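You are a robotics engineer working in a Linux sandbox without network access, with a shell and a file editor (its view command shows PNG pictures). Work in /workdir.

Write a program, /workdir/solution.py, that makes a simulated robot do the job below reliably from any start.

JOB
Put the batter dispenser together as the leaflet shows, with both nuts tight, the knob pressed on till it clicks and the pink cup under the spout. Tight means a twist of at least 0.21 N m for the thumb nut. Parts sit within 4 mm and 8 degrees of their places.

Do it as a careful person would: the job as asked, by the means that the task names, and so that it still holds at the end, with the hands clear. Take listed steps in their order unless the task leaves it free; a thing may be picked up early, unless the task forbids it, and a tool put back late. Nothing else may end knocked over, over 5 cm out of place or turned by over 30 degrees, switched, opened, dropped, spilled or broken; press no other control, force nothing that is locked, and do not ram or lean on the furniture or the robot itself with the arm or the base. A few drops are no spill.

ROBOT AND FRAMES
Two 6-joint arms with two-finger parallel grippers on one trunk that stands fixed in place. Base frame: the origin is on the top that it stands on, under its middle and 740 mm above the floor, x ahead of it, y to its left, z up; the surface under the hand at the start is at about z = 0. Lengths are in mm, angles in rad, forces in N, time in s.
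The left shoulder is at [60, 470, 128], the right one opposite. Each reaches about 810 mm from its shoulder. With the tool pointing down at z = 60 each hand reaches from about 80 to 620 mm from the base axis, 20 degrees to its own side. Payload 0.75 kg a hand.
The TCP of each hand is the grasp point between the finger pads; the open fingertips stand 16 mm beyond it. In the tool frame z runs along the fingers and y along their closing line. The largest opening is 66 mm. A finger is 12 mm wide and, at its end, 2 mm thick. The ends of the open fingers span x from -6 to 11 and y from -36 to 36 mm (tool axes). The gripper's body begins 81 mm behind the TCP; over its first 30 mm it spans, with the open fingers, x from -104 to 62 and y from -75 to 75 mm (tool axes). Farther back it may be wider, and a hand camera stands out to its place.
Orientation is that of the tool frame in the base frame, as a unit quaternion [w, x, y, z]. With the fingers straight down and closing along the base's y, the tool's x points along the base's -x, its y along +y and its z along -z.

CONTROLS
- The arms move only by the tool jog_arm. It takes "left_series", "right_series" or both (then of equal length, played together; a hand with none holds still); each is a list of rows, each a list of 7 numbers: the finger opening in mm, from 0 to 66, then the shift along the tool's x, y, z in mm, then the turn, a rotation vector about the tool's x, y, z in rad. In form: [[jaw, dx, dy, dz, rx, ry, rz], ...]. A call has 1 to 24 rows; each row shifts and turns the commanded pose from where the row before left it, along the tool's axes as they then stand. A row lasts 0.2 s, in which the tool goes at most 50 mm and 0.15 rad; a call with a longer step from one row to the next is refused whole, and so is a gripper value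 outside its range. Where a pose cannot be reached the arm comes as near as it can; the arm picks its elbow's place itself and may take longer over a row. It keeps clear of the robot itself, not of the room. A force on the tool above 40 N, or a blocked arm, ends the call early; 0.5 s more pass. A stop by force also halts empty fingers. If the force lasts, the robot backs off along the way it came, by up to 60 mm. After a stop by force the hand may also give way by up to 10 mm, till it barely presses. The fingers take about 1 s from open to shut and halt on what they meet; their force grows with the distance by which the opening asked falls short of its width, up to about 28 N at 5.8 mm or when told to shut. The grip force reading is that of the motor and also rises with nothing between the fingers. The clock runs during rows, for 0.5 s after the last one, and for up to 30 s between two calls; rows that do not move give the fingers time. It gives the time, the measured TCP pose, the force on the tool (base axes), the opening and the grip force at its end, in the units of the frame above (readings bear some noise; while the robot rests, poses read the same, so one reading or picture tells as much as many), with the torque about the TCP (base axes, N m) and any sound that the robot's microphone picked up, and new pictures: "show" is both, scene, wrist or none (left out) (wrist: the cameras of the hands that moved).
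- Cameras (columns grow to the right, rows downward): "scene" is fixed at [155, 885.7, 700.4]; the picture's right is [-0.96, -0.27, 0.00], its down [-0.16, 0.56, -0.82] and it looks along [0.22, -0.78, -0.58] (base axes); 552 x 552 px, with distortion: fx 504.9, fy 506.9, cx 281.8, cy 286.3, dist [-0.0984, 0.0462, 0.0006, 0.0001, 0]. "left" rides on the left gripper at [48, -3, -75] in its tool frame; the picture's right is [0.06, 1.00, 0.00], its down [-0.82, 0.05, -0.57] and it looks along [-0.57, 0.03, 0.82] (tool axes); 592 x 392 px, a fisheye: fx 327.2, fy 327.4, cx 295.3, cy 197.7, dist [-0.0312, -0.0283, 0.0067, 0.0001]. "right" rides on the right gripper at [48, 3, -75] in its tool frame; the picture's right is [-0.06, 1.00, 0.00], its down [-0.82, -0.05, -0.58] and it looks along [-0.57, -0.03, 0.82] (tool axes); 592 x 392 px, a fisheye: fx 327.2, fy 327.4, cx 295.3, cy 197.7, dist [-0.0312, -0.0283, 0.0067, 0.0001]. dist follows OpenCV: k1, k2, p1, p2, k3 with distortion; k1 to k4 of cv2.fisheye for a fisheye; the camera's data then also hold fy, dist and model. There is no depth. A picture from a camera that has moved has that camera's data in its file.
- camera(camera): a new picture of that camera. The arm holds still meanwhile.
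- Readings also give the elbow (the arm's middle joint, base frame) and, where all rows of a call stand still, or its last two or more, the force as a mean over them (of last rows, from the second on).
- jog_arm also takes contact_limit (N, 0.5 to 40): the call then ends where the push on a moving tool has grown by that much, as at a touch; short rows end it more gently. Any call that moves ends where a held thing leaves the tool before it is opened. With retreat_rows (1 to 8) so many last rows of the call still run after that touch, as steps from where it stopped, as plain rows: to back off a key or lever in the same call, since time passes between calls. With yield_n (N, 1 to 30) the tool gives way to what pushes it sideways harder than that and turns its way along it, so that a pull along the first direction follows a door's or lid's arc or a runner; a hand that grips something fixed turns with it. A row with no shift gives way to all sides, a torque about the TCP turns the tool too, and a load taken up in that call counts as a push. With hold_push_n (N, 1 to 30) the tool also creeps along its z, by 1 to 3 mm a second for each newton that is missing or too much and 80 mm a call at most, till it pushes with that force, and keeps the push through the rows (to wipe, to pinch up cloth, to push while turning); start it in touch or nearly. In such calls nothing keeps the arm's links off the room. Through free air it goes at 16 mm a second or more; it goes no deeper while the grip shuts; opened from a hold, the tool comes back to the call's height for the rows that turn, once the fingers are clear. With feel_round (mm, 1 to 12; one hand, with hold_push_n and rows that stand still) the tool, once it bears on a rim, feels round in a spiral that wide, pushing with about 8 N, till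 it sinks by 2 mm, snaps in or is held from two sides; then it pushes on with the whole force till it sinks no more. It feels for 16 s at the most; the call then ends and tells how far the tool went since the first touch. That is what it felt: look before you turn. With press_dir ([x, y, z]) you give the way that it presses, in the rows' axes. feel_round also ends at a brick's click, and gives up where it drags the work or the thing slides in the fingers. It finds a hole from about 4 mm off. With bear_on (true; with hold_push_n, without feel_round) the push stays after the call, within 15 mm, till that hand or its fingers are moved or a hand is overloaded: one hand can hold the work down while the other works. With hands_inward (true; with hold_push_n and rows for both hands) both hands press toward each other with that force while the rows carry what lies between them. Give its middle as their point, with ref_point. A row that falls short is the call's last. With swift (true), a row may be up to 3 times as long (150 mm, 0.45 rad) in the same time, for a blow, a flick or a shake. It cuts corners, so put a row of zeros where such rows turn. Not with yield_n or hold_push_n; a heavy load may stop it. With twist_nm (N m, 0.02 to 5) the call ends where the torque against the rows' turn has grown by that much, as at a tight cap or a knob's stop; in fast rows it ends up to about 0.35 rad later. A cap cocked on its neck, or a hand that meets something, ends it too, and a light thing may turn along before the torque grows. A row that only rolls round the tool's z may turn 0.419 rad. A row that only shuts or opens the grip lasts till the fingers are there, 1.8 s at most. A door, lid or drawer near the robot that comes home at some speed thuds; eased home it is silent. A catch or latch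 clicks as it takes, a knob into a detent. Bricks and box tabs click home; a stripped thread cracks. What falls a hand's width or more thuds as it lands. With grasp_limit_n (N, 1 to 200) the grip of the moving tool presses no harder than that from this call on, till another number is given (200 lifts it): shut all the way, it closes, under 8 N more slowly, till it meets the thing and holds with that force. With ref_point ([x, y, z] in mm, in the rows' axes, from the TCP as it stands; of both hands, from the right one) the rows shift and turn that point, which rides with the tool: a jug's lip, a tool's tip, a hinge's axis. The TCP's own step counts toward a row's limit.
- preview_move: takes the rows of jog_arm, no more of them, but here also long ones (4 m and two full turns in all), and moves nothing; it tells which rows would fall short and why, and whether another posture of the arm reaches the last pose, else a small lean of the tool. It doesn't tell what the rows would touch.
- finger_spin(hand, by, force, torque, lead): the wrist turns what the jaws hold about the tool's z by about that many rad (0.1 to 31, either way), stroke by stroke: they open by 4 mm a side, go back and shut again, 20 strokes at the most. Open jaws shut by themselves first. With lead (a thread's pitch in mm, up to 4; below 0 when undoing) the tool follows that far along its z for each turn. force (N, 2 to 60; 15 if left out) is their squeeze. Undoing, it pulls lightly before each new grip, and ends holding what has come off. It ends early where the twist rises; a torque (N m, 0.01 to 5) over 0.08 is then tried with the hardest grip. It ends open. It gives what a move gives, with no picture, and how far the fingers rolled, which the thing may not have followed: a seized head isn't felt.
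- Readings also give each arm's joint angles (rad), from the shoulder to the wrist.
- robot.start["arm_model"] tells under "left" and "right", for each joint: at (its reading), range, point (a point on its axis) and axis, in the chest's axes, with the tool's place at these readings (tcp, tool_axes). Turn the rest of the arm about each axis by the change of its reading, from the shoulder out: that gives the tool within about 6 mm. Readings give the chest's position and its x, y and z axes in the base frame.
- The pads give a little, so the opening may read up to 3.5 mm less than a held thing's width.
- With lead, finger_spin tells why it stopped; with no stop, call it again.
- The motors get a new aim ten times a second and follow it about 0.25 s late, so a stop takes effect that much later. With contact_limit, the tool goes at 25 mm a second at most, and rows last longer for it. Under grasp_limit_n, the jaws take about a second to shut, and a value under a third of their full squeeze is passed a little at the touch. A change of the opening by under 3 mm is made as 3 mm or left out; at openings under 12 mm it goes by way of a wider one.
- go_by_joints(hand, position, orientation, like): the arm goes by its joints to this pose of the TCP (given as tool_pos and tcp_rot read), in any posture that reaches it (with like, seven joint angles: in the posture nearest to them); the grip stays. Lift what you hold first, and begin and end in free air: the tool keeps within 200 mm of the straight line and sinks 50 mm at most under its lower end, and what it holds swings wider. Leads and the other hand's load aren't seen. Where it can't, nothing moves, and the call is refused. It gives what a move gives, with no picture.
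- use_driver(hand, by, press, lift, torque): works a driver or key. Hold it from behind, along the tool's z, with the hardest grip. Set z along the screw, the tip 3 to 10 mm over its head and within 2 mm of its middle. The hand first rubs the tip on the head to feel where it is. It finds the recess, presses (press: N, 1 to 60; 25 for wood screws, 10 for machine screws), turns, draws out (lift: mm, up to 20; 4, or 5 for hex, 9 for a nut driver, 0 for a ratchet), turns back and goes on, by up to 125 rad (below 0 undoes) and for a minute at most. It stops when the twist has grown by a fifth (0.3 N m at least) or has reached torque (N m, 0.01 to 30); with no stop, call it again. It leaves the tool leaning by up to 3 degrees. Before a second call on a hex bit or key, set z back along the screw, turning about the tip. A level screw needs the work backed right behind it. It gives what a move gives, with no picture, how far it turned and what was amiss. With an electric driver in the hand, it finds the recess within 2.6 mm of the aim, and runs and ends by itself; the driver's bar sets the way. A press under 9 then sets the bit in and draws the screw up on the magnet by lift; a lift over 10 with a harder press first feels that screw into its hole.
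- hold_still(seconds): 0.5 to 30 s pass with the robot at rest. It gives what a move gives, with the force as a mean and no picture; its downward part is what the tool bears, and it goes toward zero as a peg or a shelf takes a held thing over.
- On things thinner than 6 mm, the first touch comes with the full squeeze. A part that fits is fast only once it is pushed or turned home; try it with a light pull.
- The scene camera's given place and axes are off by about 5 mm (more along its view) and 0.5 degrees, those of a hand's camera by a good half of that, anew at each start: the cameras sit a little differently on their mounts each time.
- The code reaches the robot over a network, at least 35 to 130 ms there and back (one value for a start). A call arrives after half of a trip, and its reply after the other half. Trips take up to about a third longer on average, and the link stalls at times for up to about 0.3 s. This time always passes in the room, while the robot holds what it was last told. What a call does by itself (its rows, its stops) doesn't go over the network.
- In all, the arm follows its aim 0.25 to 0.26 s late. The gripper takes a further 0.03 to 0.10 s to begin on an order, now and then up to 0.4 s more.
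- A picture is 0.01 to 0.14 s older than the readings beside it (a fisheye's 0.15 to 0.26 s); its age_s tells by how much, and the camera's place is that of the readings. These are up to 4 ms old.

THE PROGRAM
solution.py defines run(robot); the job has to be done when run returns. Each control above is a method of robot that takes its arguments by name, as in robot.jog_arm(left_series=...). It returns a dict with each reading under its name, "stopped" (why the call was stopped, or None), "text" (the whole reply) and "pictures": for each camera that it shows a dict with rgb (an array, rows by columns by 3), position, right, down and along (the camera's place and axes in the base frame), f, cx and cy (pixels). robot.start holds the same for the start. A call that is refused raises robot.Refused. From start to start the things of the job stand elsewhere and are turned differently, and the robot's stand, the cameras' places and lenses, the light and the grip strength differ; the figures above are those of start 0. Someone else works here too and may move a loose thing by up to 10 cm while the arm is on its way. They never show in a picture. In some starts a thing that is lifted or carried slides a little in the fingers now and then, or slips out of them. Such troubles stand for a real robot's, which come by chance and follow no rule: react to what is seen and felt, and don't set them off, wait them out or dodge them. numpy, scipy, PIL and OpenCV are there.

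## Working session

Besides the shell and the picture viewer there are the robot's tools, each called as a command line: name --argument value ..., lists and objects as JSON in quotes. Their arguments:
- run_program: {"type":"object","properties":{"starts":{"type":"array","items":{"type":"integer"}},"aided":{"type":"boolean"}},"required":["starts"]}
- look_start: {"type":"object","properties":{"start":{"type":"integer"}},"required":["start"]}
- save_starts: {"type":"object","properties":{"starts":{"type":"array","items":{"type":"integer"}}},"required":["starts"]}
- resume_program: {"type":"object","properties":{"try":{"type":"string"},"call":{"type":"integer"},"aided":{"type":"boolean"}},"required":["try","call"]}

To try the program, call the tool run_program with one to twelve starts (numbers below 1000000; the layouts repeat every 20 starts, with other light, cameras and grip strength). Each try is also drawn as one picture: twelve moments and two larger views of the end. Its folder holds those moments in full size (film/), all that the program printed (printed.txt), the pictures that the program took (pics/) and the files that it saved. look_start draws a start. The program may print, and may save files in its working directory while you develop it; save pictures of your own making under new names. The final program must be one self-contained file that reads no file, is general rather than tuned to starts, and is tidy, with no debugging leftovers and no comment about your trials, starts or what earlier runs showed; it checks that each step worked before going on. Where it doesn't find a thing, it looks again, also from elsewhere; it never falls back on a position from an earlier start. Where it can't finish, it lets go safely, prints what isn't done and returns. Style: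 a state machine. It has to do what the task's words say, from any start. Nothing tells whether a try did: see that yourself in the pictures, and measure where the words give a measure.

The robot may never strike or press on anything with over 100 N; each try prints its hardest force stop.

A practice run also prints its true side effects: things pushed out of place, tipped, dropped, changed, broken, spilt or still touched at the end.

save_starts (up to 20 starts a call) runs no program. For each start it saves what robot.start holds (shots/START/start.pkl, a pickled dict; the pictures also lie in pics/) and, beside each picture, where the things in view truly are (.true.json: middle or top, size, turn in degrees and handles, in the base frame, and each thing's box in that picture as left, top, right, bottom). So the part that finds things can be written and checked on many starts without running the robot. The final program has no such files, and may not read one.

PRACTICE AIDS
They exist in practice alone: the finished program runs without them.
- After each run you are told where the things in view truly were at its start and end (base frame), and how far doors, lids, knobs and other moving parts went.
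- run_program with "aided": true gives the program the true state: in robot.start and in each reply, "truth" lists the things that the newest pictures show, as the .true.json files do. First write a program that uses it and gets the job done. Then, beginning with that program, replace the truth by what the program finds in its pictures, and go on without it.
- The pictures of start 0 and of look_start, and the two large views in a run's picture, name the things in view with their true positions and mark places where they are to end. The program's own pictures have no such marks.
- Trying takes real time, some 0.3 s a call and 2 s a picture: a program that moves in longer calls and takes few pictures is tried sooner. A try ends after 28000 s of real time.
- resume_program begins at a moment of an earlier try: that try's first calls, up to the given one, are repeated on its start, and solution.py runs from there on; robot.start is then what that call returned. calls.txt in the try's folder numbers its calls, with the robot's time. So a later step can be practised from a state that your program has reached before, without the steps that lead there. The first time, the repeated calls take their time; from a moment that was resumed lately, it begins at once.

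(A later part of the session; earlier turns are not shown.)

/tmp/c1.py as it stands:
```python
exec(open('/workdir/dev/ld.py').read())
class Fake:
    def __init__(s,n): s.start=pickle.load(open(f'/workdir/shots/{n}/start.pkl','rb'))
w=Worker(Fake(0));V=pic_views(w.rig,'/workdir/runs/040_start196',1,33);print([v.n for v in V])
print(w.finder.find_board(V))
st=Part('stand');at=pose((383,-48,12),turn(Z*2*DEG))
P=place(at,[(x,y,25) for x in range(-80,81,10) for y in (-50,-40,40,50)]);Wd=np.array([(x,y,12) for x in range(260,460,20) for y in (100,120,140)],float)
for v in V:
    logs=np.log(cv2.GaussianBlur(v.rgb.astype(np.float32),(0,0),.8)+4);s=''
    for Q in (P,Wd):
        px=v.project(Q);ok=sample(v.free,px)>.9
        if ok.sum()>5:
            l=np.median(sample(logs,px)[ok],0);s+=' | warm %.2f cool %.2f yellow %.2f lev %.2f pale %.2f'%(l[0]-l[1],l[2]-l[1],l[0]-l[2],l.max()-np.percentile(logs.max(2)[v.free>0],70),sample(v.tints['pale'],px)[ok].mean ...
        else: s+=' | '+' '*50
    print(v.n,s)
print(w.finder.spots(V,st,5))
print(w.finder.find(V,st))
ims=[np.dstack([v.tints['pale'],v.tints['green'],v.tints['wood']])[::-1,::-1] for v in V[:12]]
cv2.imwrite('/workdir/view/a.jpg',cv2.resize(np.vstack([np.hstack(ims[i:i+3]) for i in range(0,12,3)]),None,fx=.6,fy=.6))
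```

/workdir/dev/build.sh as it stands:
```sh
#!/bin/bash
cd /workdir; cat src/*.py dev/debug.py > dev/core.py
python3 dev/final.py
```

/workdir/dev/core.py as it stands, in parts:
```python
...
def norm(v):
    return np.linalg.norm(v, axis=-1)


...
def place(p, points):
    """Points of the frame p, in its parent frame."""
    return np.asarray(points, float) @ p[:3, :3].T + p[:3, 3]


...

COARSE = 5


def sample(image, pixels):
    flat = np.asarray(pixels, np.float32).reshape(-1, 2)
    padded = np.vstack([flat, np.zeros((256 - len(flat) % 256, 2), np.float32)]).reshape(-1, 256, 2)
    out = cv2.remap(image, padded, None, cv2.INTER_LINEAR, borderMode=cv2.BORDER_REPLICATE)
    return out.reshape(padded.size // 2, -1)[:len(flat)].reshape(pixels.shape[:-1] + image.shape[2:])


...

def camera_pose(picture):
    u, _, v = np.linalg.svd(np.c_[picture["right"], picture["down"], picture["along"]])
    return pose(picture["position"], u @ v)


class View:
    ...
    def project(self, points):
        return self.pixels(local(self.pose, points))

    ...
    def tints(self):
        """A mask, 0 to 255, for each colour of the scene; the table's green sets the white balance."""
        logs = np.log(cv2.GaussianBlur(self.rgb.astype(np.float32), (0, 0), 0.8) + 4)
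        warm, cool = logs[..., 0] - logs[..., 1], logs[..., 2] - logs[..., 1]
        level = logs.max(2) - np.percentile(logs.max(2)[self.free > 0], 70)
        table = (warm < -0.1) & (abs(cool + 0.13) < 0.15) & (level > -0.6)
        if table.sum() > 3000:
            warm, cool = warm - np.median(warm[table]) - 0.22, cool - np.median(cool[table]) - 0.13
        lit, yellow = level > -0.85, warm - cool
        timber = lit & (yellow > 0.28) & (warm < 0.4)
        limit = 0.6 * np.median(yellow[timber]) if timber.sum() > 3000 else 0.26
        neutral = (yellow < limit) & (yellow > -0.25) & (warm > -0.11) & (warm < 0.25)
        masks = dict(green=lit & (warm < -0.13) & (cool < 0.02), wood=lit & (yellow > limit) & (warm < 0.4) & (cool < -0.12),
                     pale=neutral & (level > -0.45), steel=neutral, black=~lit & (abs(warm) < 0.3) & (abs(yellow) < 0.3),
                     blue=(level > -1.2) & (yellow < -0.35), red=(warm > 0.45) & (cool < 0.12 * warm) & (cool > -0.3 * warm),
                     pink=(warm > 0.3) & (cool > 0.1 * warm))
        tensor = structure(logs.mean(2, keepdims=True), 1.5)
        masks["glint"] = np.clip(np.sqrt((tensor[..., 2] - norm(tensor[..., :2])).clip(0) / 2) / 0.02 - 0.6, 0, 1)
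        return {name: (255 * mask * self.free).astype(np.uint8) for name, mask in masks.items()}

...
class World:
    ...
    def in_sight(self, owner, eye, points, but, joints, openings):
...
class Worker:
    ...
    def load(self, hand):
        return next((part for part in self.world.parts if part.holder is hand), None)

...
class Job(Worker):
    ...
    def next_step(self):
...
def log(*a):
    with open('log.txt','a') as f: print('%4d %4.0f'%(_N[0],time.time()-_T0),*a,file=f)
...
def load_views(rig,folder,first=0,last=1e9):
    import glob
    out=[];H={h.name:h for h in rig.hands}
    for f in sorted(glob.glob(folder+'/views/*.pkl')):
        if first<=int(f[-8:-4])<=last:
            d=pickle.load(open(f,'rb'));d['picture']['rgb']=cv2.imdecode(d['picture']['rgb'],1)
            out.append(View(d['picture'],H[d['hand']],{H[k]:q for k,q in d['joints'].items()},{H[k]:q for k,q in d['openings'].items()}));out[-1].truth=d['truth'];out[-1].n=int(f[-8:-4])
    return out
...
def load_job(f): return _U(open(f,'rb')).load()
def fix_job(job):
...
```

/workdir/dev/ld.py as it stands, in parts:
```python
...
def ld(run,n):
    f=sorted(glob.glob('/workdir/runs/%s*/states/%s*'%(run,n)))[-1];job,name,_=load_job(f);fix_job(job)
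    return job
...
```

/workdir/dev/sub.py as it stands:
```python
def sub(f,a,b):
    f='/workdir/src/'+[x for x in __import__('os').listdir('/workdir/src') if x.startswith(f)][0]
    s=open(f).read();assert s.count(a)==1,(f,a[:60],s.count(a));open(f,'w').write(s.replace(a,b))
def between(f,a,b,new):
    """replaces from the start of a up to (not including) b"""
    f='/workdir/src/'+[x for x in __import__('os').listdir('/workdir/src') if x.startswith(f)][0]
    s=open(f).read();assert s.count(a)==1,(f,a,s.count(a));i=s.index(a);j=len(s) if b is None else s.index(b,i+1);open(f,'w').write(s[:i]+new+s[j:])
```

```bash
cd /workdir; cat > /tmp/c2.py <<'E'
exec(open('/workdir/dev/ld.py').read())
from multiprocessing import Pool
def one(d):
    fs=[f for f in sorted(glob.glob(d+'/states/*next_step.pkl')) if int(f.split('/')[-1][:4])<40]
    if not fs: return []
    try: j,_,n=load_job(fs[0]);fix_job(j)
    except Exception as e: return []
    V=load_views(j.rig,d,0,29);out=[]
    if not V: return []
    N=j.named;B=j.board.frame
    S=dict(green=place(B,[(x,y,0) for x in (-190,-220,190,220) for y in range(-300,150,20)]),wood=place(B,[(x,y,12) for x in range(-140,141,20) for y in range(-380,381,40)]))
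    def ring(r,z): return [(r*np.cos(a),r*np.sin(a),z) for a in np.arange(24)*np.pi/12]
    own=dict(stand=[(x,y,25.5) for x in range(-80,81,10) for y in (-50,-40,40,50)],cup=ring(21.5,14)+ring(10,2),knob=ring(6,25.2)+ring(15.2,17),lid=ring(30,11.8),yoke=ring(53,8.3),nut=ring(10,17.2)+ring(15.7,12),funnel=ring(45.3,115)+ring(27.5,55),rod=ring(8.8,39.5))
    for k,p in own.items():
        if N[k].frame is not None: S[k]=place(N[k].frame,p)
    for v in V:
        logs=np.log(cv2.GaussianBlur(v.rgb.astype(np.float32),(0,0),.8)+4);top=np.percentile(logs.max(2)[v.free>0],70);row={}
        for k,Q in S.items():
            px=v.project(Q);ok=(sample(v.free,px)>.9)&(norm(Q-v.eye)<520)
            if ok.any(): ok[ok]=j.world.in_sight(v.owner,v.eye,Q[ok]+Z*(k in('green','wood')),None,v.joints,v.openings)
            if ok.sum()>5:
                l=sample(logs,px)[ok];row[k]=np.median(np.c_[l[:,0]-l[:,1],l[:,2]-l[:,1],l.max(1)-top],0)
        out.append((int(d.split('start')[-1]),v.owner.name,row))
    return out
ds=sorted(glob.glob('/workdir/runs/02[5-9]_start*')+glob.glob('/workdir/runs/03[0-8]_start*'))
A=sum(Pool(2).map(one,ds,1),[]);pickle.dump(A,open('/tmp/col.pkl','wb'));print(len(A),len({a[0] for a in A}))
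E
OMP_NUM_THREADS=1 python3 /tmp/c2.py; cat > /tmp/c3.py <<'E'
import pickle,numpy as np
np.set_printoptions(precision=2,suppress=True,linewidth=200)
A=pickle.load(open('/tmp/col.pkl','rb'))
G={}
for s,h,r in A: G.setdefault((s,h),[]).append(r)
med=lambda rs,k:np.median([r[k] for r in rs if k in r],0)
g=np.array([med(rs,'green') for rs in G.values()]);w=np.array([med(rs,'wood') for rs in G.values()])
P=(0,2,10,50,90,98,100)
print('green',np.percentile(g,P,axis=0).T);print('wood-green',np.percentile(w-g,P,axis=0).T);print(np.corrcoef(np.c_[g[:,:2],(w-g)[:,:2]].T))
for k in 'green wood stand cup knob rod lid yoke nut funnel'.split():
    d=np.array([r[k]-np.r_[med(rs,'green')[:2]-(-.22,-.13),0] for rs in G.values() for r in rs if k in r]);d=np.c_[d,d[:,0]-d[:,1]]
    print(k,len(d));print(np.percentile(d,P,axis=0).T)
d=np.array([(lambda o,a,b:((a[0]-a[1]-o)/(b[0]-b[1]-o)))(med(rs,'green')[0]-med(rs,'green')[1]+.09,med(rs,'stand'),med(rs,'wood')) for rs in G.values() if any('stand' in r for r in rs)]);print('ratio',np.percentile(d,P))
E
python3 /tmp/c3.py
```

```text
660 55
green [[-0.29 -0.28 -0.24 -0.19 -0.16 -0.13 -0.1 ]
 [-0.21 -0.2  -0.17 -0.14 -0.1  -0.06  0.01]
 [-0.27 -0.24 -0.15 -0.1  -0.02 -0.    0.05]]
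wood-green [[ 0.26  0.33  0.33  0.35  0.37  0.38  0.39]
 [-0.17 -0.16 -0.15 -0.14 -0.13 -0.12 -0.12]
 [-0.14 -0.03  0.01  0.1   0.18  0.24  0.32]]
[[ 1.   -0.47 -0.39 -0.33]
 [-0.47  1.   -0.29 -0.1 ]
 [-0.39 -0.29  1.    0.47]
 [-0.33 -0.1   0.47  1.  ]]
green 520
[[-0.27 -0.24 -0.23 -0.22 -0.2  -0.19 -0.09]
 [-0.17 -0.15 -0.14 -0.13 -0.12 -0.11 -0.08]
 [-0.49 -0.31 -0.22 -0.08 -0.    0.02  0.15]
 [-0.14 -0.11 -0.1  -0.09 -0.08 -0.07  0.  ]]
wood 660
[[-0.02  0.1   0.11  0.13  0.15  0.16  0.19]
 [-0.32 -0.3  -0.29 -0.27 -0.25 -0.24 -0.22]
 [-0.21 -0.13 -0.06  0.    0.07  0.11  0.24]
 [ 0.25  0.35  0.37  0.4   0.42  0.44  0.48]]
stand 500
[[-0.08 -0.03  0.01  0.03  0.05  0.06  0.09]
 [-0.19 -0.15 -0.15 -0.13 -0.11 -0.09 -0.02]
 [-0.07 -0.02  0.03  0.16  0.24  0.31  0.44]
 [-0.01  0.05  0.13  0.17  0.18  0.2   0.26]]
cup 296
[[ 0.25  0.32  0.39  0.5   0.55  0.59  0.64]
 [-0.22 -0.2  -0.16  0.07  0.15  0.17  0.19]
 [-0.96 -0.77 -0.55 -0.33 -0.15  0.01  0.09]
 [ 0.2   0.28  0.32  0.42  0.64  0.68  0.74]]
knob 308
[[ 0.21  0.6   0.77  1.24  1.34  1.4   1.46]
 [-0.33 -0.13 -0.07 -0.03 -0.01 -0.    0.02]
 [-0.84 -0.42 -0.23 -0.05  0.04  0.1   0.26]
 [ 0.27  0.64  0.81  1.28  1.38  1.46  1.52]]
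rod 240
[[ 0.37  0.43  0.48  0.56  0.65  0.78  0.97]
 [-0.35 -0.33 -0.3  -0.26 -0.23 -0.21 -0.19]
 [-0.66 -0.58 -0.51 -0.4  -0.24 -0.13  0.08]
 [ 0.58  0.67  0.74  0.82  0.92  1.02  1.25]]
lid 198
[[-0.65 -0.61 -0.58 -0.43 -0.28 -0.22 -0.19]
 [ 0.32  0.33  0.37  0.47  0.52  0.54  0.55]
 [-0.57 -0.51 -0.37 -0.14 -0.04  0.01  0.07]
 [-1.17 -1.14 -1.1  -0.9  -0.66 -0.56 -0.53]]
yoke 293
[[-0.67 -0.64 -0.61 -0.55 -0.22 -0.19 -0.18]
 [ 0.19  0.25  0.29  0.49  0.51  0.53  0.54]
 [-0.58 -0.46 -0.35 -0.18 -0.04  0.01  0.1 ]
 [-1.19 -1.15 -1.12 -1.04 -0.52 -0.44 -0.42]]
nut 174
[[-0.2  -0.17 -0.1  -0.01  0.02  0.05  0.11]
 [-0.19 -0.13 -0.09 -0.03 -0.01  0.01  0.04]
 [-1.78 -1.65 -1.51 -1.04 -0.62 -0.51 -0.3 ]
 [-0.08 -0.07 -0.06  0.01  0.06  0.12  0.29]]
funnel 209
[[-0.14 -0.1  -0.07  0.03  0.11  0.13  0.16]
 [-0.28 -0.25 -0.22 -0.13 -0.09 -0.06 -0.04]
 [-0.97 -0.87 -0.81 -0.59 -0.41 -0.33 -0.23]
 [-0.03 -0.01  0.03  0.15  0.33  0.38  0.44]]
ratio [0.12 0.22 0.35 0.42 0.45 0.47 0.51]
```

save_starts --starts '[1000,1001,1002,1003,1004,1005,1006,1007,1008,1009,1010,1011,1012,1013,1014,1015,1016,1017,1018,1019]'

```text
shots/1000: start.pkl, pics/000_scene.true.json, pics/000_right.true.json, pics/000_left.true.json
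shots/1001: start.pkl, pics/000_scene.true.json, pics/000_right.true.json, pics/000_left.true.json
shots/1002: start.pkl, pics/000_scene.true.json, pics/000_right.true.json, pics/000_left.true.json
shots/1003: start.pkl, pics/000_scene.true.json, pics/000_right.true.json, pics/000_left.true.json
shots/1004: start.pkl, pics/000_scene.true.json, pics/000_right.true.json, pics/000_left.true.json
shots/1005: start.pkl, pics/000_scene.true.json, pics/000_right.true.json, pics/000_left.true.json
shots/1006: start.pkl, pics/000_scene.true.json, pics/000_right.true.json, pics/000_left.true.json
shots/1007: start.pkl, pics/000_scene.true.json, pics/000_right.true.json, pics/000_left.true.json
shots/1008: start.pkl, pics/000_scene.true.json, pics/000_right.true.json, pics/000_left.true.json
shots/1009: start.pkl, pics/000_scene.true.json, pics/000_right.true.json, pics/000_left.true.json
shots/1010: start.pkl, pics/000_scene.true.json, pics/000_right.true.json, pics/000_left.true.json
shots/1011: start.pkl, pics/000_scene.true.json, pics/000_right.true.json, pics/000_left.true.json
shots/1012: start.pkl, pics/000_scene.true.json, pics/000_right.true.json, pics/000_left.true.json
shots/1013: start.pkl, pics/000_scene.true.json, pics/000_right.true.json, pics/000_left.true.json
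shots/1014: start.pkl, pics/000_scene.true.json, pics/000_right.true.json, pics/000_left.true.json
shots/1015: start.pkl, pics/000_scene.true.json, pics/000_right.true.json, pics/000_left.true.json
shots/1016: start.pkl, pics/000_scene.true.json, pics/000_right.true.json, pics/000_left.true.json
shots/1017: start.pkl, pics/000_scene.true.json, pics/000_right.true.json, pics/000_left.true.json
shots/1018: start.pkl, pics/000_scene.true.json, pics/000_right.true.json, pics/000_left.true.json
shots/1019: start.pkl, pics/000_scene.true.json, pics/000_right.true.json, pics/000_left.true.json
```

```bash
cd /workdir; cat > /tmp/e3.py <<'E'
exec(open('/workdir/dev/sub.py').read())
between('50','        """A mask, 0 to 255, for each colour','        masks = dict(green','''        """A mask, 0 to 255, for each colour of the scene."""
        logs = np.log(cv2.GaussianBlur(self.rgb.astype(np.float32), (0, 0), 0.8) + 4)
        hues = logs[..., ::2] - logs[..., 1:2]
        level = logs.max(2) - np.percentile(logs.max(2)[self.free > 0], 70)
        warm, cool = (hues - colour_cast(hues[(level > -0.6) & (self.free > 0)])).transpose(2, 0, 1)
        lit, yellow = level > -0.85, warm - cool
        neutral = (abs(yellow) < 0.25) & (warm > -0.11) & (warm < 0.25)
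''')
sub('50','wood=lit & (yellow > limit)','wood=lit & (yellow > 0.25)')
sub('50','''COARSE = 5
''','''COARSE = 5
GREEN, WOOD = np.array([-0.22, -0.13]), np.array([0.13, -0.27])
''')
sub('50','''def camera_pose(picture):''','''def colour_cast(hues):
    """How far the commonest hues (logarithms of red and blue over green) lie from those of the table and the board."""
    counts = np.histogram2d(hues[:, 1], hues[:, 0], 201, [(-1.005, 1.005)] * 2)[0]
    counts = np.sqrt(cv2.GaussianBlur(counts.astype(np.float32), (0, 0), 2.5))
    casts = np.array(list(itertools.product(np.arange(-0.16, 0.24, 0.01), np.arange(-0.2, 0.2, 0.01))))
    merits = sum(sample(counts, 100 * (hue + casts + 1)) for hue in (GREEN, WOOD))
    return casts[np.argmax(merits * (1 - 4 * norm(casts) ** 2))]


def camera_pose(picture):''')
E
python3 /tmp/e3.py; dev/build.sh; sed -i '/^ims=/,$d' /tmp/c1.py; OMP_NUM_THREADS=1 python3 /tmp/c1.py | tail -22
cat > /tmp/c4.py <<'E'
exec(open('/workdir/dev/ld.py').read())
rows=[]
for d in sorted(glob.glob('/workdir/shots/*')):
    for h in ('left','right'):
        im=cv2.imread(d+'/pics/000_%s.png'%h)[...,::-1];logs=np.log(cv2.GaussianBlur(im.astype(np.float32),(0,0),.8)+4)
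        m=logs.max(2);top=np.percentile(m,80);hues=logs[...,::2]-logs[...,1:2]
        c=colour_cast(hues[m-top>-.6]);g=im[...,1].astype(np.float32);noise=np.median(abs(g-cv2.blur(g,(3,3)))[m-top>-.3])
        rows.append((int(d.split('/')[-1]),c[0]*100,c[1]*100,np.exp(top)-4,noise*10,100*(im.max(2)>250).mean()))
R=np.array(rows);print(len(R));print(np.percentile(R[:,1:],(0,2,10,50,90,98,100),axis=0).T)
for k in range(1,6): print(k,R[np.argsort(R[:,k])[[0,1,-2,-1]]][:,[0,k]].tolist())
E
python3 /tmp/c4.py
```

```text
unused []
undefined set()
2482 lines; longest 151
[5, 8, 10, 13, 15, 18, 22, 24, 27, 29, 32]
   board [366.9  26.5  -0. ] [-0.   0.  -0.2] deg (np.float64(0.729802513464991), 3342)
True
5  | warm 0.09 cool -0.18 yellow 0.27 lev 0.26 pale 0.99 | warm 0.18 cool -0.30 yellow 0.48 lev 0.17 pale 0.00
8  | warm 0.09 cool -0.18 yellow 0.27 lev 0.22 pale 0.98 | warm 0.19 cool -0.34 yellow 0.54 lev 0.03 pale 0.00
10  | warm 0.09 cool -0.17 yellow 0.27 lev 0.15 pale 1.00 | warm 0.18 cool -0.30 yellow 0.48 lev 0.05 pale 0.00
13  | warm 0.09 cool -0.18 yellow 0.27 lev 0.16 pale 1.00 | warm 0.18 cool -0.30 yellow 0.48 lev 0.07 pale 0.00
15  |                                                    | warm 0.17 cool -0.29 yellow 0.46 lev 0.10 pale 0.00
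18  | warm 0.09 cool -0.17 yellow 0.26 lev 0.20 pale 1.00 | warm 0.18 cool -0.30 yellow 0.48 lev 0.08 pale 0.00
22  | warm 0.21 cool -0.22 yellow 0.43 lev 0.37 pale 1.00 | warm 0.30 cool -0.37 yellow 0.67 lev 0.26 pale 0.07
24  | warm 0.21 cool -0.22 yellow 0.43 lev 0.23 pale 0.94 | warm 0.30 cool -0.39 yellow 0.70 lev 0.11 pale 0.00
27  | warm 0.21 cool -0.22 yellow 0.43 lev 0.10 pale 1.00 | warm 0.31 cool -0.38 yellow 0.69 lev 0.07 pale 0.00
29  | warm 0.21 cool -0.23 yellow 0.43 lev 0.12 pale 1.00 | warm 0.32 cool -0.39 yellow 0.71 lev -0.00 pale 0.01
32  | warm 0.21 cool -0.23 yellow 0.44 lev 0.18 pale 1.00 |                                                   
[(np.float64(0.7006799003955693), array([340., -56.,   0.])), (np.float64(0.6874117711794119), array([412., -48.,   0.])), (np.float64(0.5607186182933467), array([628., 392.,   0.])), (np.float64(0.41047732960060535), array([644., 136.,   0.]))]
      stand bonus 0.14 support 0.83 3534 [377.1 -49.5 108.9] tilt 0
      stand bonus 0.13 support 0.83 3539 [377.1 -49.3 108.9] tilt 0
      stand bonus 0.13 support 0.83 3532 [377.3 -48.6 108.9] tilt 0
      stand bonus 0.09 support 0.43 3521 [374.2 -53.7 107.9] tilt 4
      stand bonus 0.07 support 0.38 3578 [380.1 -47.7 100.3] tilt 1
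True
80
[[ -5.   -4.4  -2.    2.    7.   11.4  13. ]
 [-11.  -10.   -7.   -3.    2.    6.    7. ]
 [138.9 142.8 149.5 170.3 194.3 208.5 243.5]
 [  4.4   4.4   5.4   7.8  12.2  13.8  15.6]
 [  0.    0.    0.    0.    0.3   4.9  12.9]]
1 [[14.0, -4.99999999999999], [1014.0, -4.99999999999999], [19.0, 12.000000000000025], [1010.0, 13.000000000000025]]
2 [[1009.0, -10.999999999999993], [1006.0, -9.999999999999993], [5.0, 6.000000000000022], [1000.0, 7.000000000000023]]
3 [[1014.0, 138.91905212402344], [1014.0, 141.18617248535156], [1007.0, 218.24185180664062], [1008.0, 243.50003051757812]]
4 [[1001.0, 4.444427490234375], [1012.0, 4.444427490234375], [1008.0, 14.444427490234375], [1004.0, 15.555572509765625]]
5 [[1.0, 0.0], [1.0, 0.0], [0.0, 5.788489382239382], [1008.0, 12.9188499724214]]
```

save_starts --starts '[1020,1021,1022,1023,1024,1025,1026,1027,1028,1029,1030,1031,1032,1033,1034,1035,1036,1037,1038,1039]'

```text
shots/1020: start.pkl, pics/000_scene.true.json, pics/000_right.true.json, pics/000_left.true.json
shots/1021: start.pkl, pics/000_scene.true.json, pics/000_right.true.json, pics/000_left.true.json
shots/1022: start.pkl, pics/000_scene.true.json, pics/000_right.true.json, pics/000_left.true.json
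shots/1023: start.pkl, pics/000_scene.true.json, pics/000_right.true.json, pics/000_left.true.json
shots/1024: start.pkl, pics/000_scene.true.json, pics/000_right.true.json, pics/000_left.true.json
shots/1025: start.pkl, pics/000_scene.true.json, pics/000_right.true.json, pics/000_left.true.json
shots/1026: start.pkl, pics/000_scene.true.json, pics/000_right.true.json, pics/000_left.true.json
shots/1027: start.pkl, pics/000_scene.true.json, pics/000_right.true.json, pics/000_left.true.json
shots/1028: start.pkl, pics/000_scene.true.json, pics/000_right.true.json, pics/000_left.true.json
shots/1029: start.pkl, pics/000_scene.true.json, pics/000_right.true.json, pics/000_left.true.json
shots/1030: start.pkl, pics/000_scene.true.json, pics/000_right.true.json, pics/000_left.true.json
shots/1031: start.pkl, pics/000_scene.true.json, pics/000_right.true.json, pics/000_left.true.json
shots/1032: start.pkl, pics/000_scene.true.json, pics/000_right.true.json, pics/000_left.true.json
shots/1033: start.pkl, pics/000_scene.true.json, pics/000_right.true.json, pics/000_left.true.json
shots/1034: start.pkl, pics/000_scene.true.json, pics/000_right.true.json, pics/000_left.true.json
shots/1035: start.pkl, pics/000_scene.true.json, pics/000_right.true.json, pics/000_left.true.json
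shots/1036: start.pkl, pics/000_scene.true.json, pics/000_right.true.json, pics/000_left.true.json
shots/1037: start.pkl, pics/000_scene.true.json, pics/000_right.true.json, pics/000_left.true.json
shots/1038: start.pkl, pics/000_scene.true.json, pics/000_right.true.json, pics/000_left.true.json
shots/1039: start.pkl, pics/000_scene.true.json, pics/000_right.true.json, pics/000_left.true.json
```

save_starts --starts '[1040,1041,1042,1043,1044,1045,1046,1047,1048,1049,1050,1051,1052,1053,1054,1055,1056,1057,1058,1059]'

```text
shots/1040: start.pkl, pics/000_scene.true.json, pics/000_right.true.json, pics/000_left.true.json
shots/1041: start.pkl, pics/000_scene.true.json, pics/000_right.true.json, pics/000_left.true.json
shots/1042: start.pkl, pics/000_scene.true.json, pics/000_right.true.json, pics/000_left.true.json
shots/1043: start.pkl, pics/000_scene.true.json, pics/000_right.true.json, pics/000_left.true.json
shots/1044: start.pkl, pics/000_scene.true.json, pics/000_right.true.json, pics/000_left.true.json
shots/1045: start.pkl, pics/000_scene.true.json, pics/000_right.true.json, pics/000_left.true.json
shots/1046: start.pkl, pics/000_scene.true.json, pics/000_right.true.json, pics/000_left.true.json
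shots/1047: start.pkl, pics/000_scene.true.json, pics/000_right.true.json, pics/000_left.true.json
shots/1048: start.pkl, pics/000_scene.true.json, pics/000_right.true.json, pics/000_left.true.json
shots/1049: start.pkl, pics/000_scene.true.json, pics/000_right.true.json, pics/000_left.true.json
shots/1050: start.pkl, pics/000_scene.true.json, pics/000_right.true.json, pics/000_left.true.json
shots/1051: start.pkl, pics/000_scene.true.json, pics/000_right.true.json, pics/000_left.true.json
shots/1052: start.pkl, pics/000_scene.true.json, pics/000_right.true.json, pics/000_left.true.json
shots/1053: start.pkl, pics/000_scene.true.json, pics/000_right.true.json, pics/000_left.true.json
shots/1054: start.pkl, pics/000_scene.true.json, pics/000_right.true.json, pics/000_left.true.json
shots/1055: start.pkl, pics/000_scene.true.json, pics/000_right.true.json, pics/000_left.true.json
shots/1056: start.pkl, pics/000_scene.true.json, pics/000_right.true.json, pics/000_left.true.json
shots/1057: start.pkl, pics/000_scene.true.json, pics/000_right.true.json, pics/000_left.true.json
shots/1058: start.pkl, pics/000_scene.true.json, pics/000_right.true.json, pics/000_left.true.json
shots/1059: start.pkl, pics/000_scene.true.json, pics/000_right.true.json, pics/000_left.true.json
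```

save_starts --starts '[1060,1061,1062,1063,1064,1065,1066,1067,1068,1069,1070,1071,1072,1073,1074,1075,1076,1077,1078,1079]'

```text
shots/1060: start.pkl, pics/000_scene.true.json, pics/000_right.true.json, pics/000_left.true.json
shots/1061: start.pkl, pics/000_scene.true.json, pics/000_right.true.json, pics/000_left.true.json
shots/1062: start.pkl, pics/000_scene.true.json, pics/000_right.true.json, pics/000_left.true.json
shots/1063: start.pkl, pics/000_scene.true.json, pics/000_right.true.json, pics/000_left.true.json
shots/1064: start.pkl, pics/000_scene.true.json, pics/000_right.true.json, pics/000_left.true.json
shots/1065: start.pkl, pics/000_scene.true.json, pics/000_right.true.json, pics/000_left.true.json
shots/1066: start.pkl, pics/000_scene.true.json, pics/000_right.true.json, pics/000_left.true.json
shots/1067: start.pkl, pics/000_scene.true.json, pics/000_right.true.json, pics/000_left.true.json
shots/1068: start.pkl, pics/000_scene.true.json, pics/000_right.true.json, pics/000_left.true.json
shots/1069: start.pkl, pics/000_scene.true.json, pics/000_right.true.json, pics/000_left.true.json
shots/1070: start.pkl, pics/000_scene.true.json, pics/000_right.true.json, pics/000_left.true.json
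shots/1071: start.pkl, pics/000_scene.true.json, pics/000_right.true.json, pics/000_left.true.json
shots/1072: start.pkl, pics/000_scene.true.json, pics/000_right.true.json, pics/000_left.true.json
shots/1073: start.pkl, pics/000_scene.true.json, pics/000_right.true.json, pics/000_left.true.json
shots/1074: start.pkl, pics/000_scene.true.json, pics/000_right.true.json, pics/000_left.true.json
shots/1075: start.pkl, pics/000_scene.true.json, pics/000_right.true.json, pics/000_left.true.json
shots/1076: start.pkl, pics/000_scene.true.json, pics/000_right.true.json, pics/000_left.true.json
shots/1077: start.pkl, pics/000_scene.true.json, pics/000_right.true.json, pics/000_left.true.json
shots/1078: start.pkl, pics/000_scene.true.json, pics/000_right.true.json, pics/000_left.true.json
shots/1079: start.pkl, pics/000_scene.true.json, pics/000_right.true.json, pics/000_left.true.json
```

save_starts --starts '[1080,1081,1082,1083,1084,1085,1086,1087,1088,1089,1090,1091,1092,1093,1094,1095,1096,1097,1098,1099]'

```text
shots/1080: start.pkl, pics/000_scene.true.json, pics/000_right.true.json, pics/000_left.true.json
shots/1081: start.pkl, pics/000_scene.true.json, pics/000_right.true.json, pics/000_left.true.json
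shots/1082: start.pkl, pics/000_scene.true.json, pics/000_right.true.json, pics/000_left.true.json
shots/1083: start.pkl, pics/000_scene.true.json, pics/000_right.true.json, pics/000_left.true.json
shots/1084: start.pkl, pics/000_scene.true.json, pics/000_right.true.json, pics/000_left.true.json
shots/1085: start.pkl, pics/000_scene.true.json, pics/000_right.true.json, pics/000_left.true.json
shots/1086: start.pkl, pics/000_scene.true.json, pics/000_right.true.json, pics/000_left.true.json
shots/1087: start.pkl, pics/000_scene.true.json, pics/000_right.true.json, pics/000_left.true.json
shots/1088: start.pkl, pics/000_scene.true.json, pics/000_right.true.json, pics/000_left.true.json
shots/1089: start.pkl, pics/000_scene.true.json, pics/000_right.true.json, pics/000_left.true.json
shots/1090: start.pkl, pics/000_scene.true.json, pics/000_right.true.json, pics/000_left.true.json
shots/1091: start.pkl, pics/000_scene.true.json, pics/000_right.true.json, pics/000_left.true.json
shots/1092: start.pkl, pics/000_scene.true.json, pics/000_right.true.json, pics/000_left.true.json
shots/1093: start.pkl, pics/000_scene.true.json, pics/000_right.true.json, pics/000_left.true.json
shots/1094: start.pkl, pics/000_scene.true.json, pics/000_right.true.json, pics/000_left.true.json
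shots/1095: start.pkl, pics/000_scene.true.json, pics/000_right.true.json, pics/000_left.true.json
shots/1096: start.pkl, pics/000_scene.true.json, pics/000_right.true.json, pics/000_left.true.json
shots/1097: start.pkl, pics/000_scene.true.json, pics/000_right.true.json, pics/000_left.true.json
shots/1098: start.pkl, pics/000_scene.true.json, pics/000_right.true.json, pics/000_left.true.json
shots/1099: start.pkl, pics/000_scene.true.json, pics/000_right.true.json, pics/000_left.true.json
```

```bash
cd /workdir; python3 /tmp/c4.py; python3 - <<'E'
import cv2,numpy as np,glob
fs=sorted(glob.glob('/workdir/shots/10??/pics/000_left.png'))+sorted(glob.glob('/workdir/shots/10??/pics/000_right.png'))
ims=[cv2.imread(f) for f in fs]
def sharp(i):
    g=i[...,1].astype(np.float32);a=cv2.GaussianBlur(g,(0,0),.8);b=cv2.GaussianBlur(g,(0,0),2)
    m=lambda x:np.percentile(np.hypot(cv2.Sobel(x,5,1,0),cv2.Sobel(x,5,0,1)),99.5)
    return m(a)/m(b)
K=dict(sat=[(i.max(2)>250).mean() for i in ims],dark=[-np.percentile(i.max(2),80) for i in ims],blur=[-sharp(i) for i in ims],noise=[np.median(abs(i[...,1].astype(np.float32)-cv2.blur(i[...,1].astype(np.float32),(3,3))))/np.percentile(i.max(2),80) for i in ims])
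rows=[]
for k,v in K.items():
    o=np.argsort(v)[::-1][:3];print(k,[(fs[i].split('/')[3],fs[i][-9:-4],round(float(v[i]),3)) for i in o],np.median(v))
    rows.append(np.hstack([ims[i][::-1,::-1] for i in o]))
cv2.imwrite('/workdir/view/a.jpg',np.vstack(rows))
E
```

```text
240
[[-10.   -6.   -2.    2.    7.   10.2  15. ]
 [-12.  -10.   -7.   -2.    3.    6.    9. ]
 [129.5 143.6 149.3 170.7 199.3 214.1 243.5]
 [  4.4   4.4   5.6   7.8  13.3  14.4  15.6]
 [  0.    0.    0.    0.    0.4   4.6  12.9]]
1 [[1095.0, -9.999999999999995], [1065.0, -9.999999999999995], [1010.0, 13.000000000000025], [1066.0, 15.000000000000027]]
2 [[1072.0, -11.999999999999995], [1009.0, -10.999999999999993], [1085.0, 8.000000000000023], [1095.0, 9.000000000000025]]
3 [[1025.0, 129.54458618164062], [1063.0, 137.4894561767578], [1042.0, 222.33595275878906], [1008.0, 243.50003051757812]]
4 [[1001.0, 4.444427490234375], [1012.0, 4.444427490234375], [1098.0, 14.444427490234375], [1004.0, 15.555572509765625]]
5 [[1.0, 0.0], [1.0, 0.0], [1081.0, 9.484452564809708], [1008.0, 12.9188499724214]]
sat [('1008', 'right', 0.129), ('1081', 'right', 0.095), ('1042', '_left', 0.066)] 2.1545780474351905e-06
dark [('1025', '_left', -130.0), ('1063', '_left', -138.0), ('1014', '_left', -139.0)] -173.0
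blur [('1049', '_left', -1.434), ('1055', '_left', -1.469), ('1014', '_left', -1.476)] -1.7003424
noise [('1025', '_left', 0.01), ('1004', '_left', 0.01), ('1038', '_left', 0.01)] 0.004343184537590486
```

View /workdir/view/a.jpg

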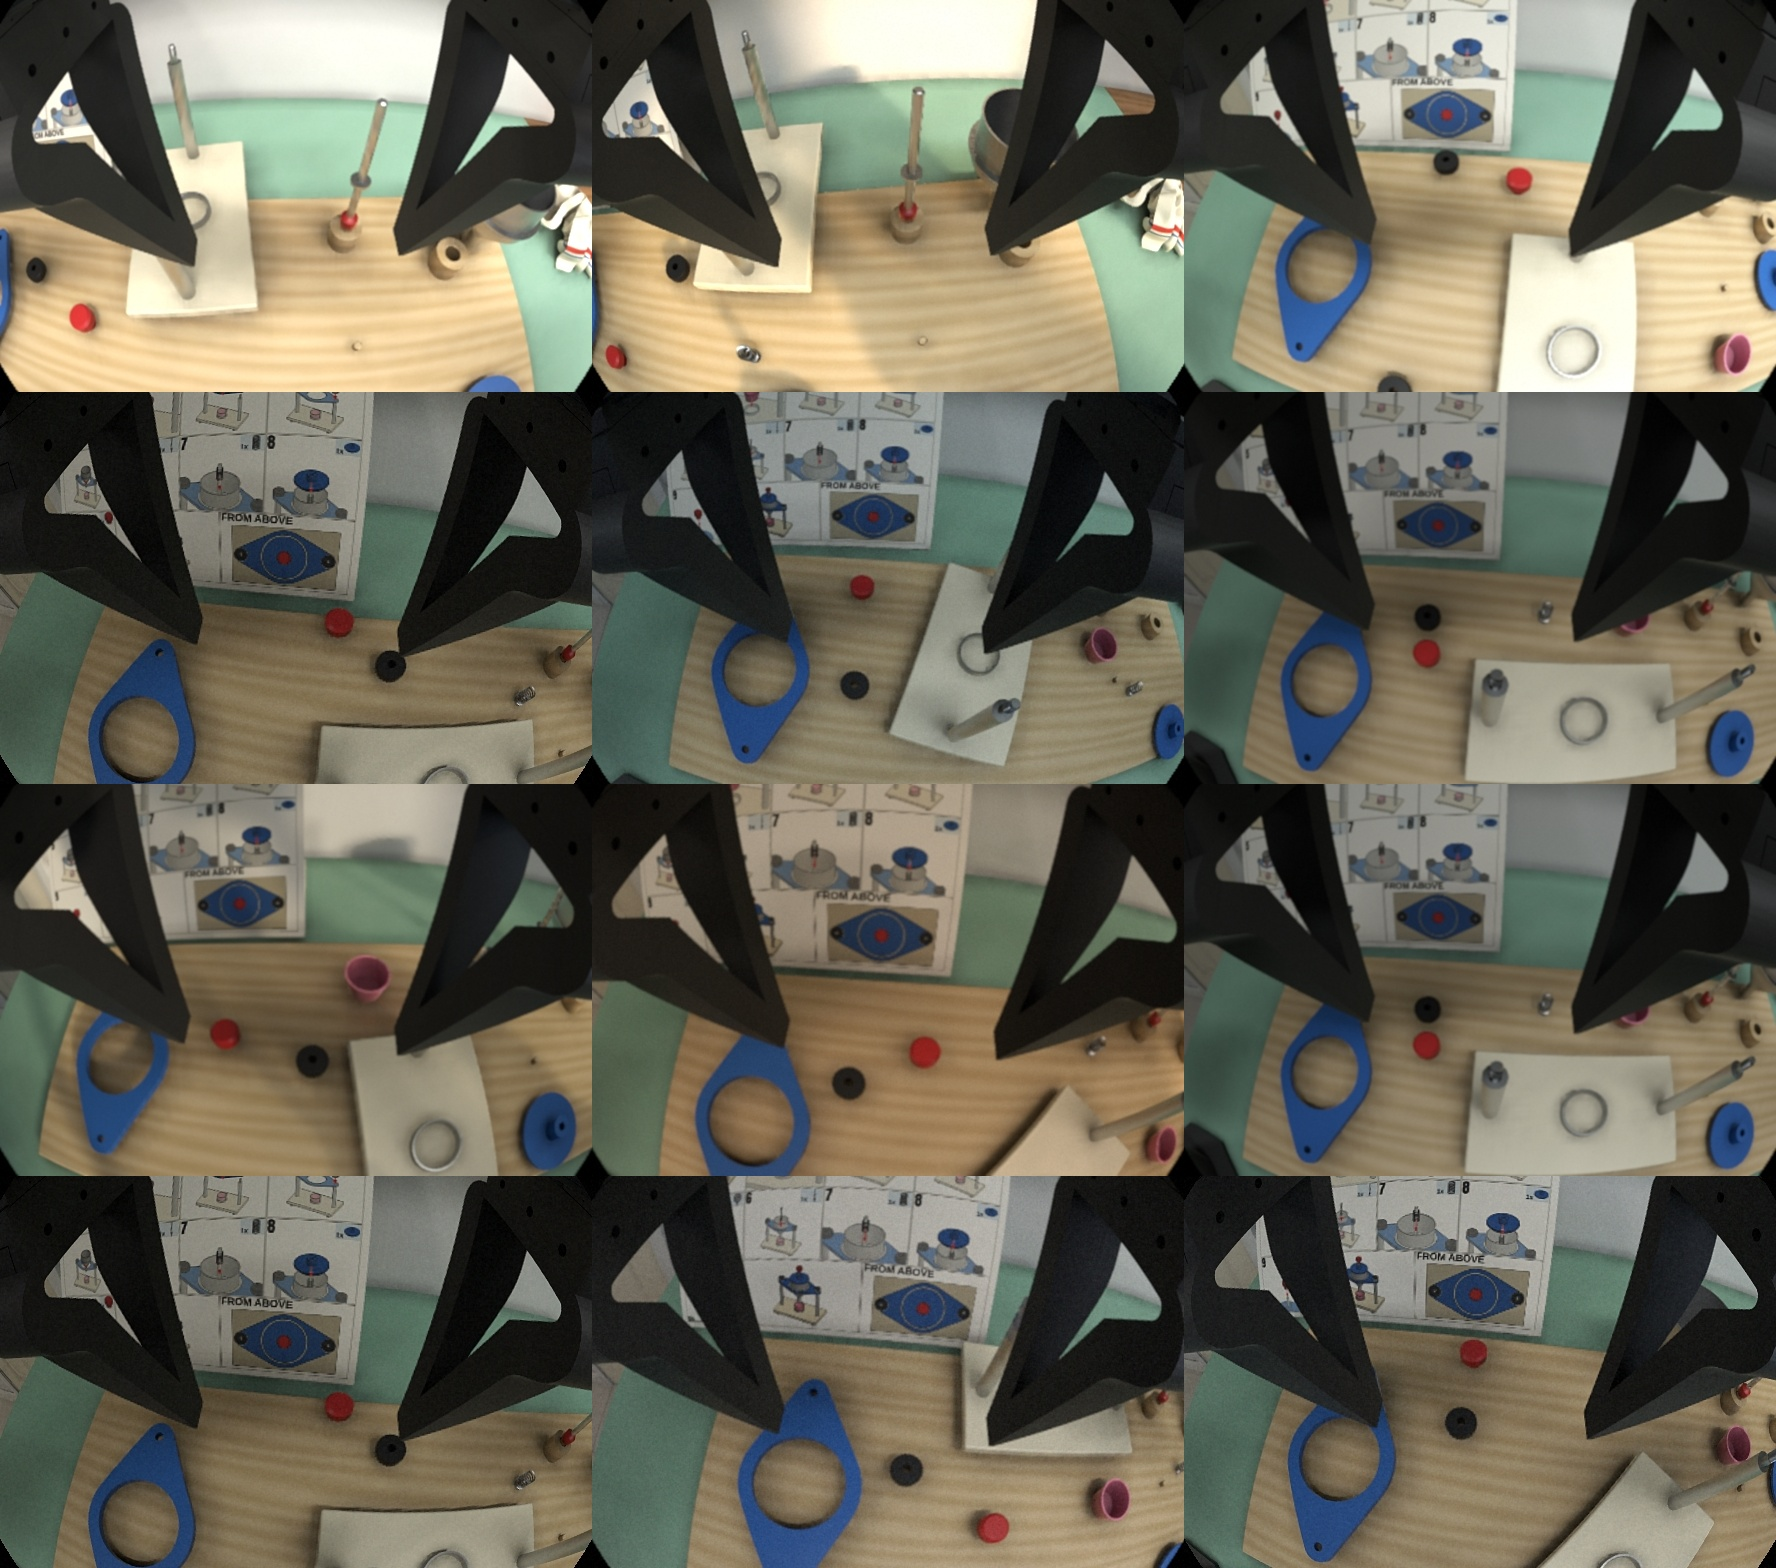

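View /workdir/runs/040_start195/film.png

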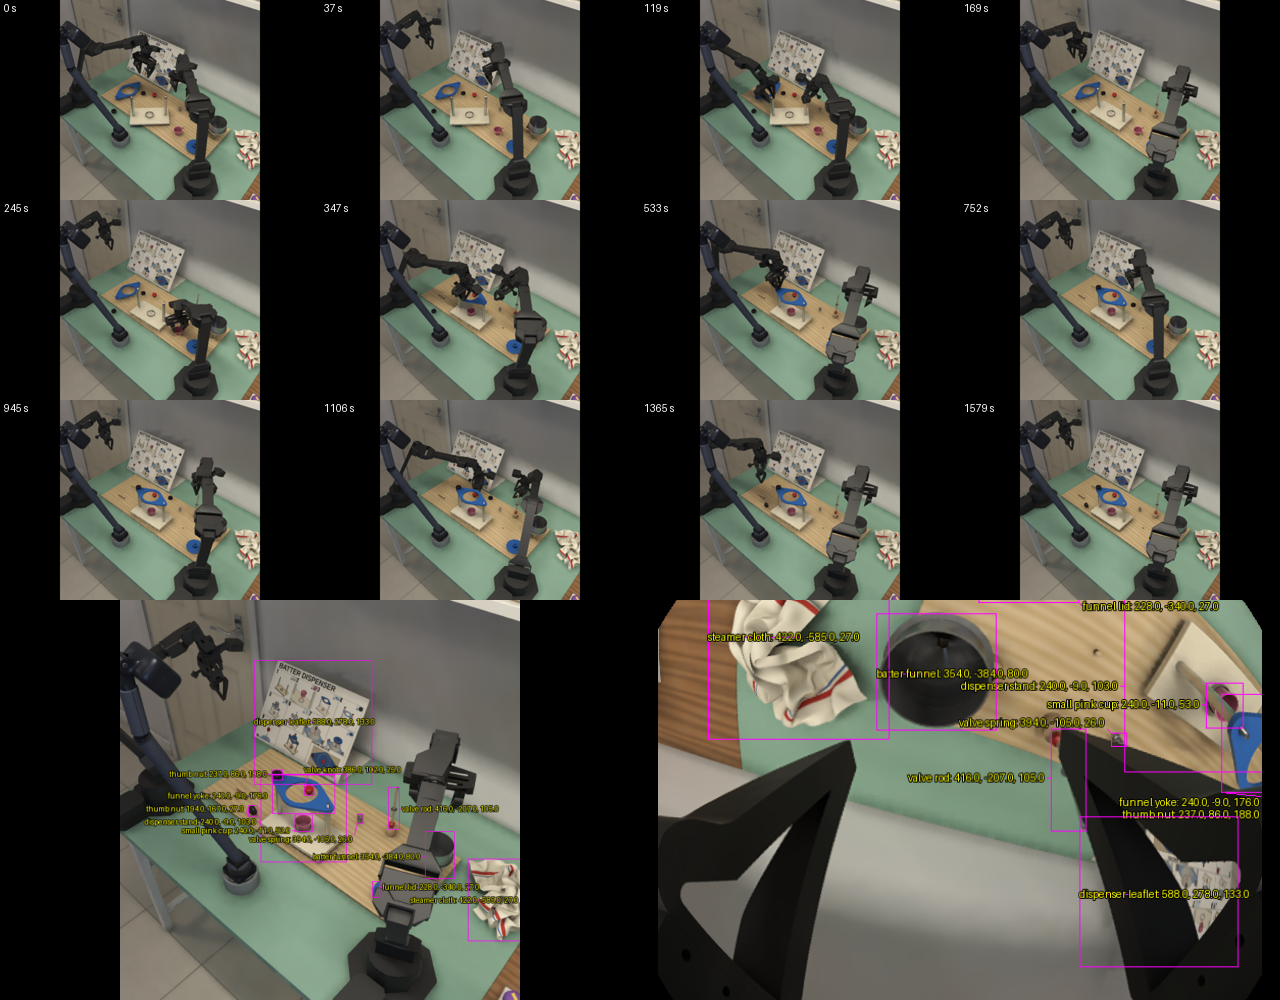

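```bash
cd /workdir; for r in 037_start150:267 037_start151:241 037_start145:466 034_start119:539 034_start119:604; do d=${r%:*}; n=${r#*:}; echo "== $d"; awk -v n=$n '$1>=n-22 && $1<=n' runs/$d/log.txt | grep -v follow | cut -c1-210; done
```

```text
== 037_start150
 245  453    stroke 1.0 twist 0.02 height 0.3 [ 1.9 -2.6 -0.1]
 246  455    stroke 1.0 twist 0.06 height 0.1 [ 1.5 -2.8  0.8]
 247  457    stroke 1.0 twist 0.05 height -0.1 [ 0.7 -2.3  0.3]
 248  458    stroke 1.0 twist 0.05 height -0.3 [ 0.8 -2.7  0.4]
 249  460    stroke 0.6 twist 0.05 height -0.4 [ 1.5 -2.6  0. ]
 249  460 STATE regrip the first nut tight
 254  464    nut [-0.1  0.1 -0.2] [-0.  0.  0.] deg hand [-0.2  0.1  0.5] [-0.1 -0.1 -0. ] deg stand [248.4  51.   12. ]
 256  466 STATE stroke the first nut tight
 257  468    stroke 1.0 twist 0.05 height -0.2 [ 1.3 -1.2  0.1]
 258  470    stroke 1.0 twist 0.10 height -0.4 [-1.4  0.  -0.1]
 259  471    stroke 1.0 twist 0.11 height -0.6 [-0.9  5.5 -1. ]
 260  473    stroke 1.0 twist 0.07 height -0.8 [1.6 1.8 0.4]
 260  473 STATE tighten the first nut tight
 267  481   <jog_arm> stopped in row 3 (left hand): the held thing left the tool; the commanded pose is now the measured one stopped in row 3 (left hand): the held thing left the tool; the commanded pose is now
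 267  481 TROUBLE a turn was stopped: stopped in row 3 (left hand): the held thing left the tool; the commanded pose is now the measured one
 267  481 STATE recover the first nut tight
== 037_start151
 221  424 STATE stroke the first nut tight
 222  426    stroke 1.0 twist 0.03 height 0.5 [-0.7  0.6  0.1]
 223  428    stroke 1.0 twist 0.05 height 0.3 [ 0.5  1.8 -0.1]
 224  430    stroke 1.0 twist 0.04 height 0.1 [ 1.7 -3.   0.6]
 225  431    stroke 1.0 twist 0.04 height -0.1 [ 1.7 -0.7  0.3]
 226  433    stroke 1.0 twist 0.04 height -0.3 [ 1.1  0.  -0.1]
 227  434    stroke 0.6 twist 0.05 height -0.5 [ 0.   0.8 -0.4]
 227  434 STATE regrip the first nut tight
 232  439    nut [-0.1  0.  -0.2] [ 0. -0. -0.] deg hand [ 0.1  0.1 -3.7] [ 0.  -0.5 -0. ] deg stand [284.5 -16.9  12.1]
 237  443 STATE stroke the first nut tight
 238  445    stroke 1.0 twist 0.02 height -0.2 [-2.7  2.7  0.5]
 239  447    stroke 1.0 twist 0.08 height -0.4 [0.9 0.4 1.4]
 240  448    stroke 1.0 twist 0.12 height -0.6 [1.6 4.5 0.5]
 241  449   <jog_arm> stopped in row 4 (left hand): the held thing left the tool; the commanded pose is now the measured one stopped in row 4 (left hand): the held thing left the tool; the commanded pose is now
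 241  449 TROUBLE a turn was stopped: stopped in row 4 (left hand): the held thing left the tool; the commanded pose is now the measured one
 241  449 STATE recover the first nut tight
== 037_start145
 466  758   <jog_arm> stopped in row 3 (right hand): the held thing left the tool; the commanded pose is now the measured one stopped in row 3 (right hand): the held thing left the tool; the commanded pose is n
 466  758 TROUBLE a turn was stopped: stopped in row 3 (right hand): the held thing left the tool; the commanded pose is now the measured one
 466  758 STATE recover the second nut tight
== 034_start119
 522  774    twists [10.  1.  0. -1.  0.  0. -1.  0.  4.]
 522  774 STATE regrip the first nut tight
 527  779    nut [ 0.  -0.1 -0.3] [-0.  0. -0.] deg hand [-0.1  0.3  1.7] [0.1 0.1 0. ] deg stand [350.5  14.1  12.2]
 537  788 STATE stroke the first nut tight
 538  790    stroke 1.0 twist 0.09 height -0.2 [ 0.7 -7.   7. ]
 539  792   <jog_arm> stopped in row 4 (left hand): the held thing left the tool; the commanded pose is now the measured one stopped in row 4 (left hand): the held thing left the tool; the commanded pose is now
 539  792 TROUBLE a turn was stopped: stopped in row 4 (left hand): the held thing left the tool; the commanded pose is now the measured one
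 539  792 STATE recover the first nut tight
== 034_start119
 592  856 STATE regrip the first nut tight
 597  859    nut [-0.3 -0.  -0.2] [-0.  0. -0.] deg hand [0.  0.8 1.6] [ 0.3  0.3 -0. ] deg stand [357.3  14.2  12.2]
 602  863 STATE stroke the first nut tight
 603  865    stroke 1.0 twist 0.07 height -0.2 [-1.3 -2.5  3.5]
 604  867   <jog_arm> stopped in row 5 (left hand): the held thing left the tool; the commanded pose is now the measured one stopped in row 5 (left hand): the held thing left the tool; the commanded pose is now
 604  867 TROUBLE a turn was stopped: stopped in row 5 (left hand): the held thing left the tool; the commanded pose is now the measured one
 604  867 STATE recover the first nut tight
```

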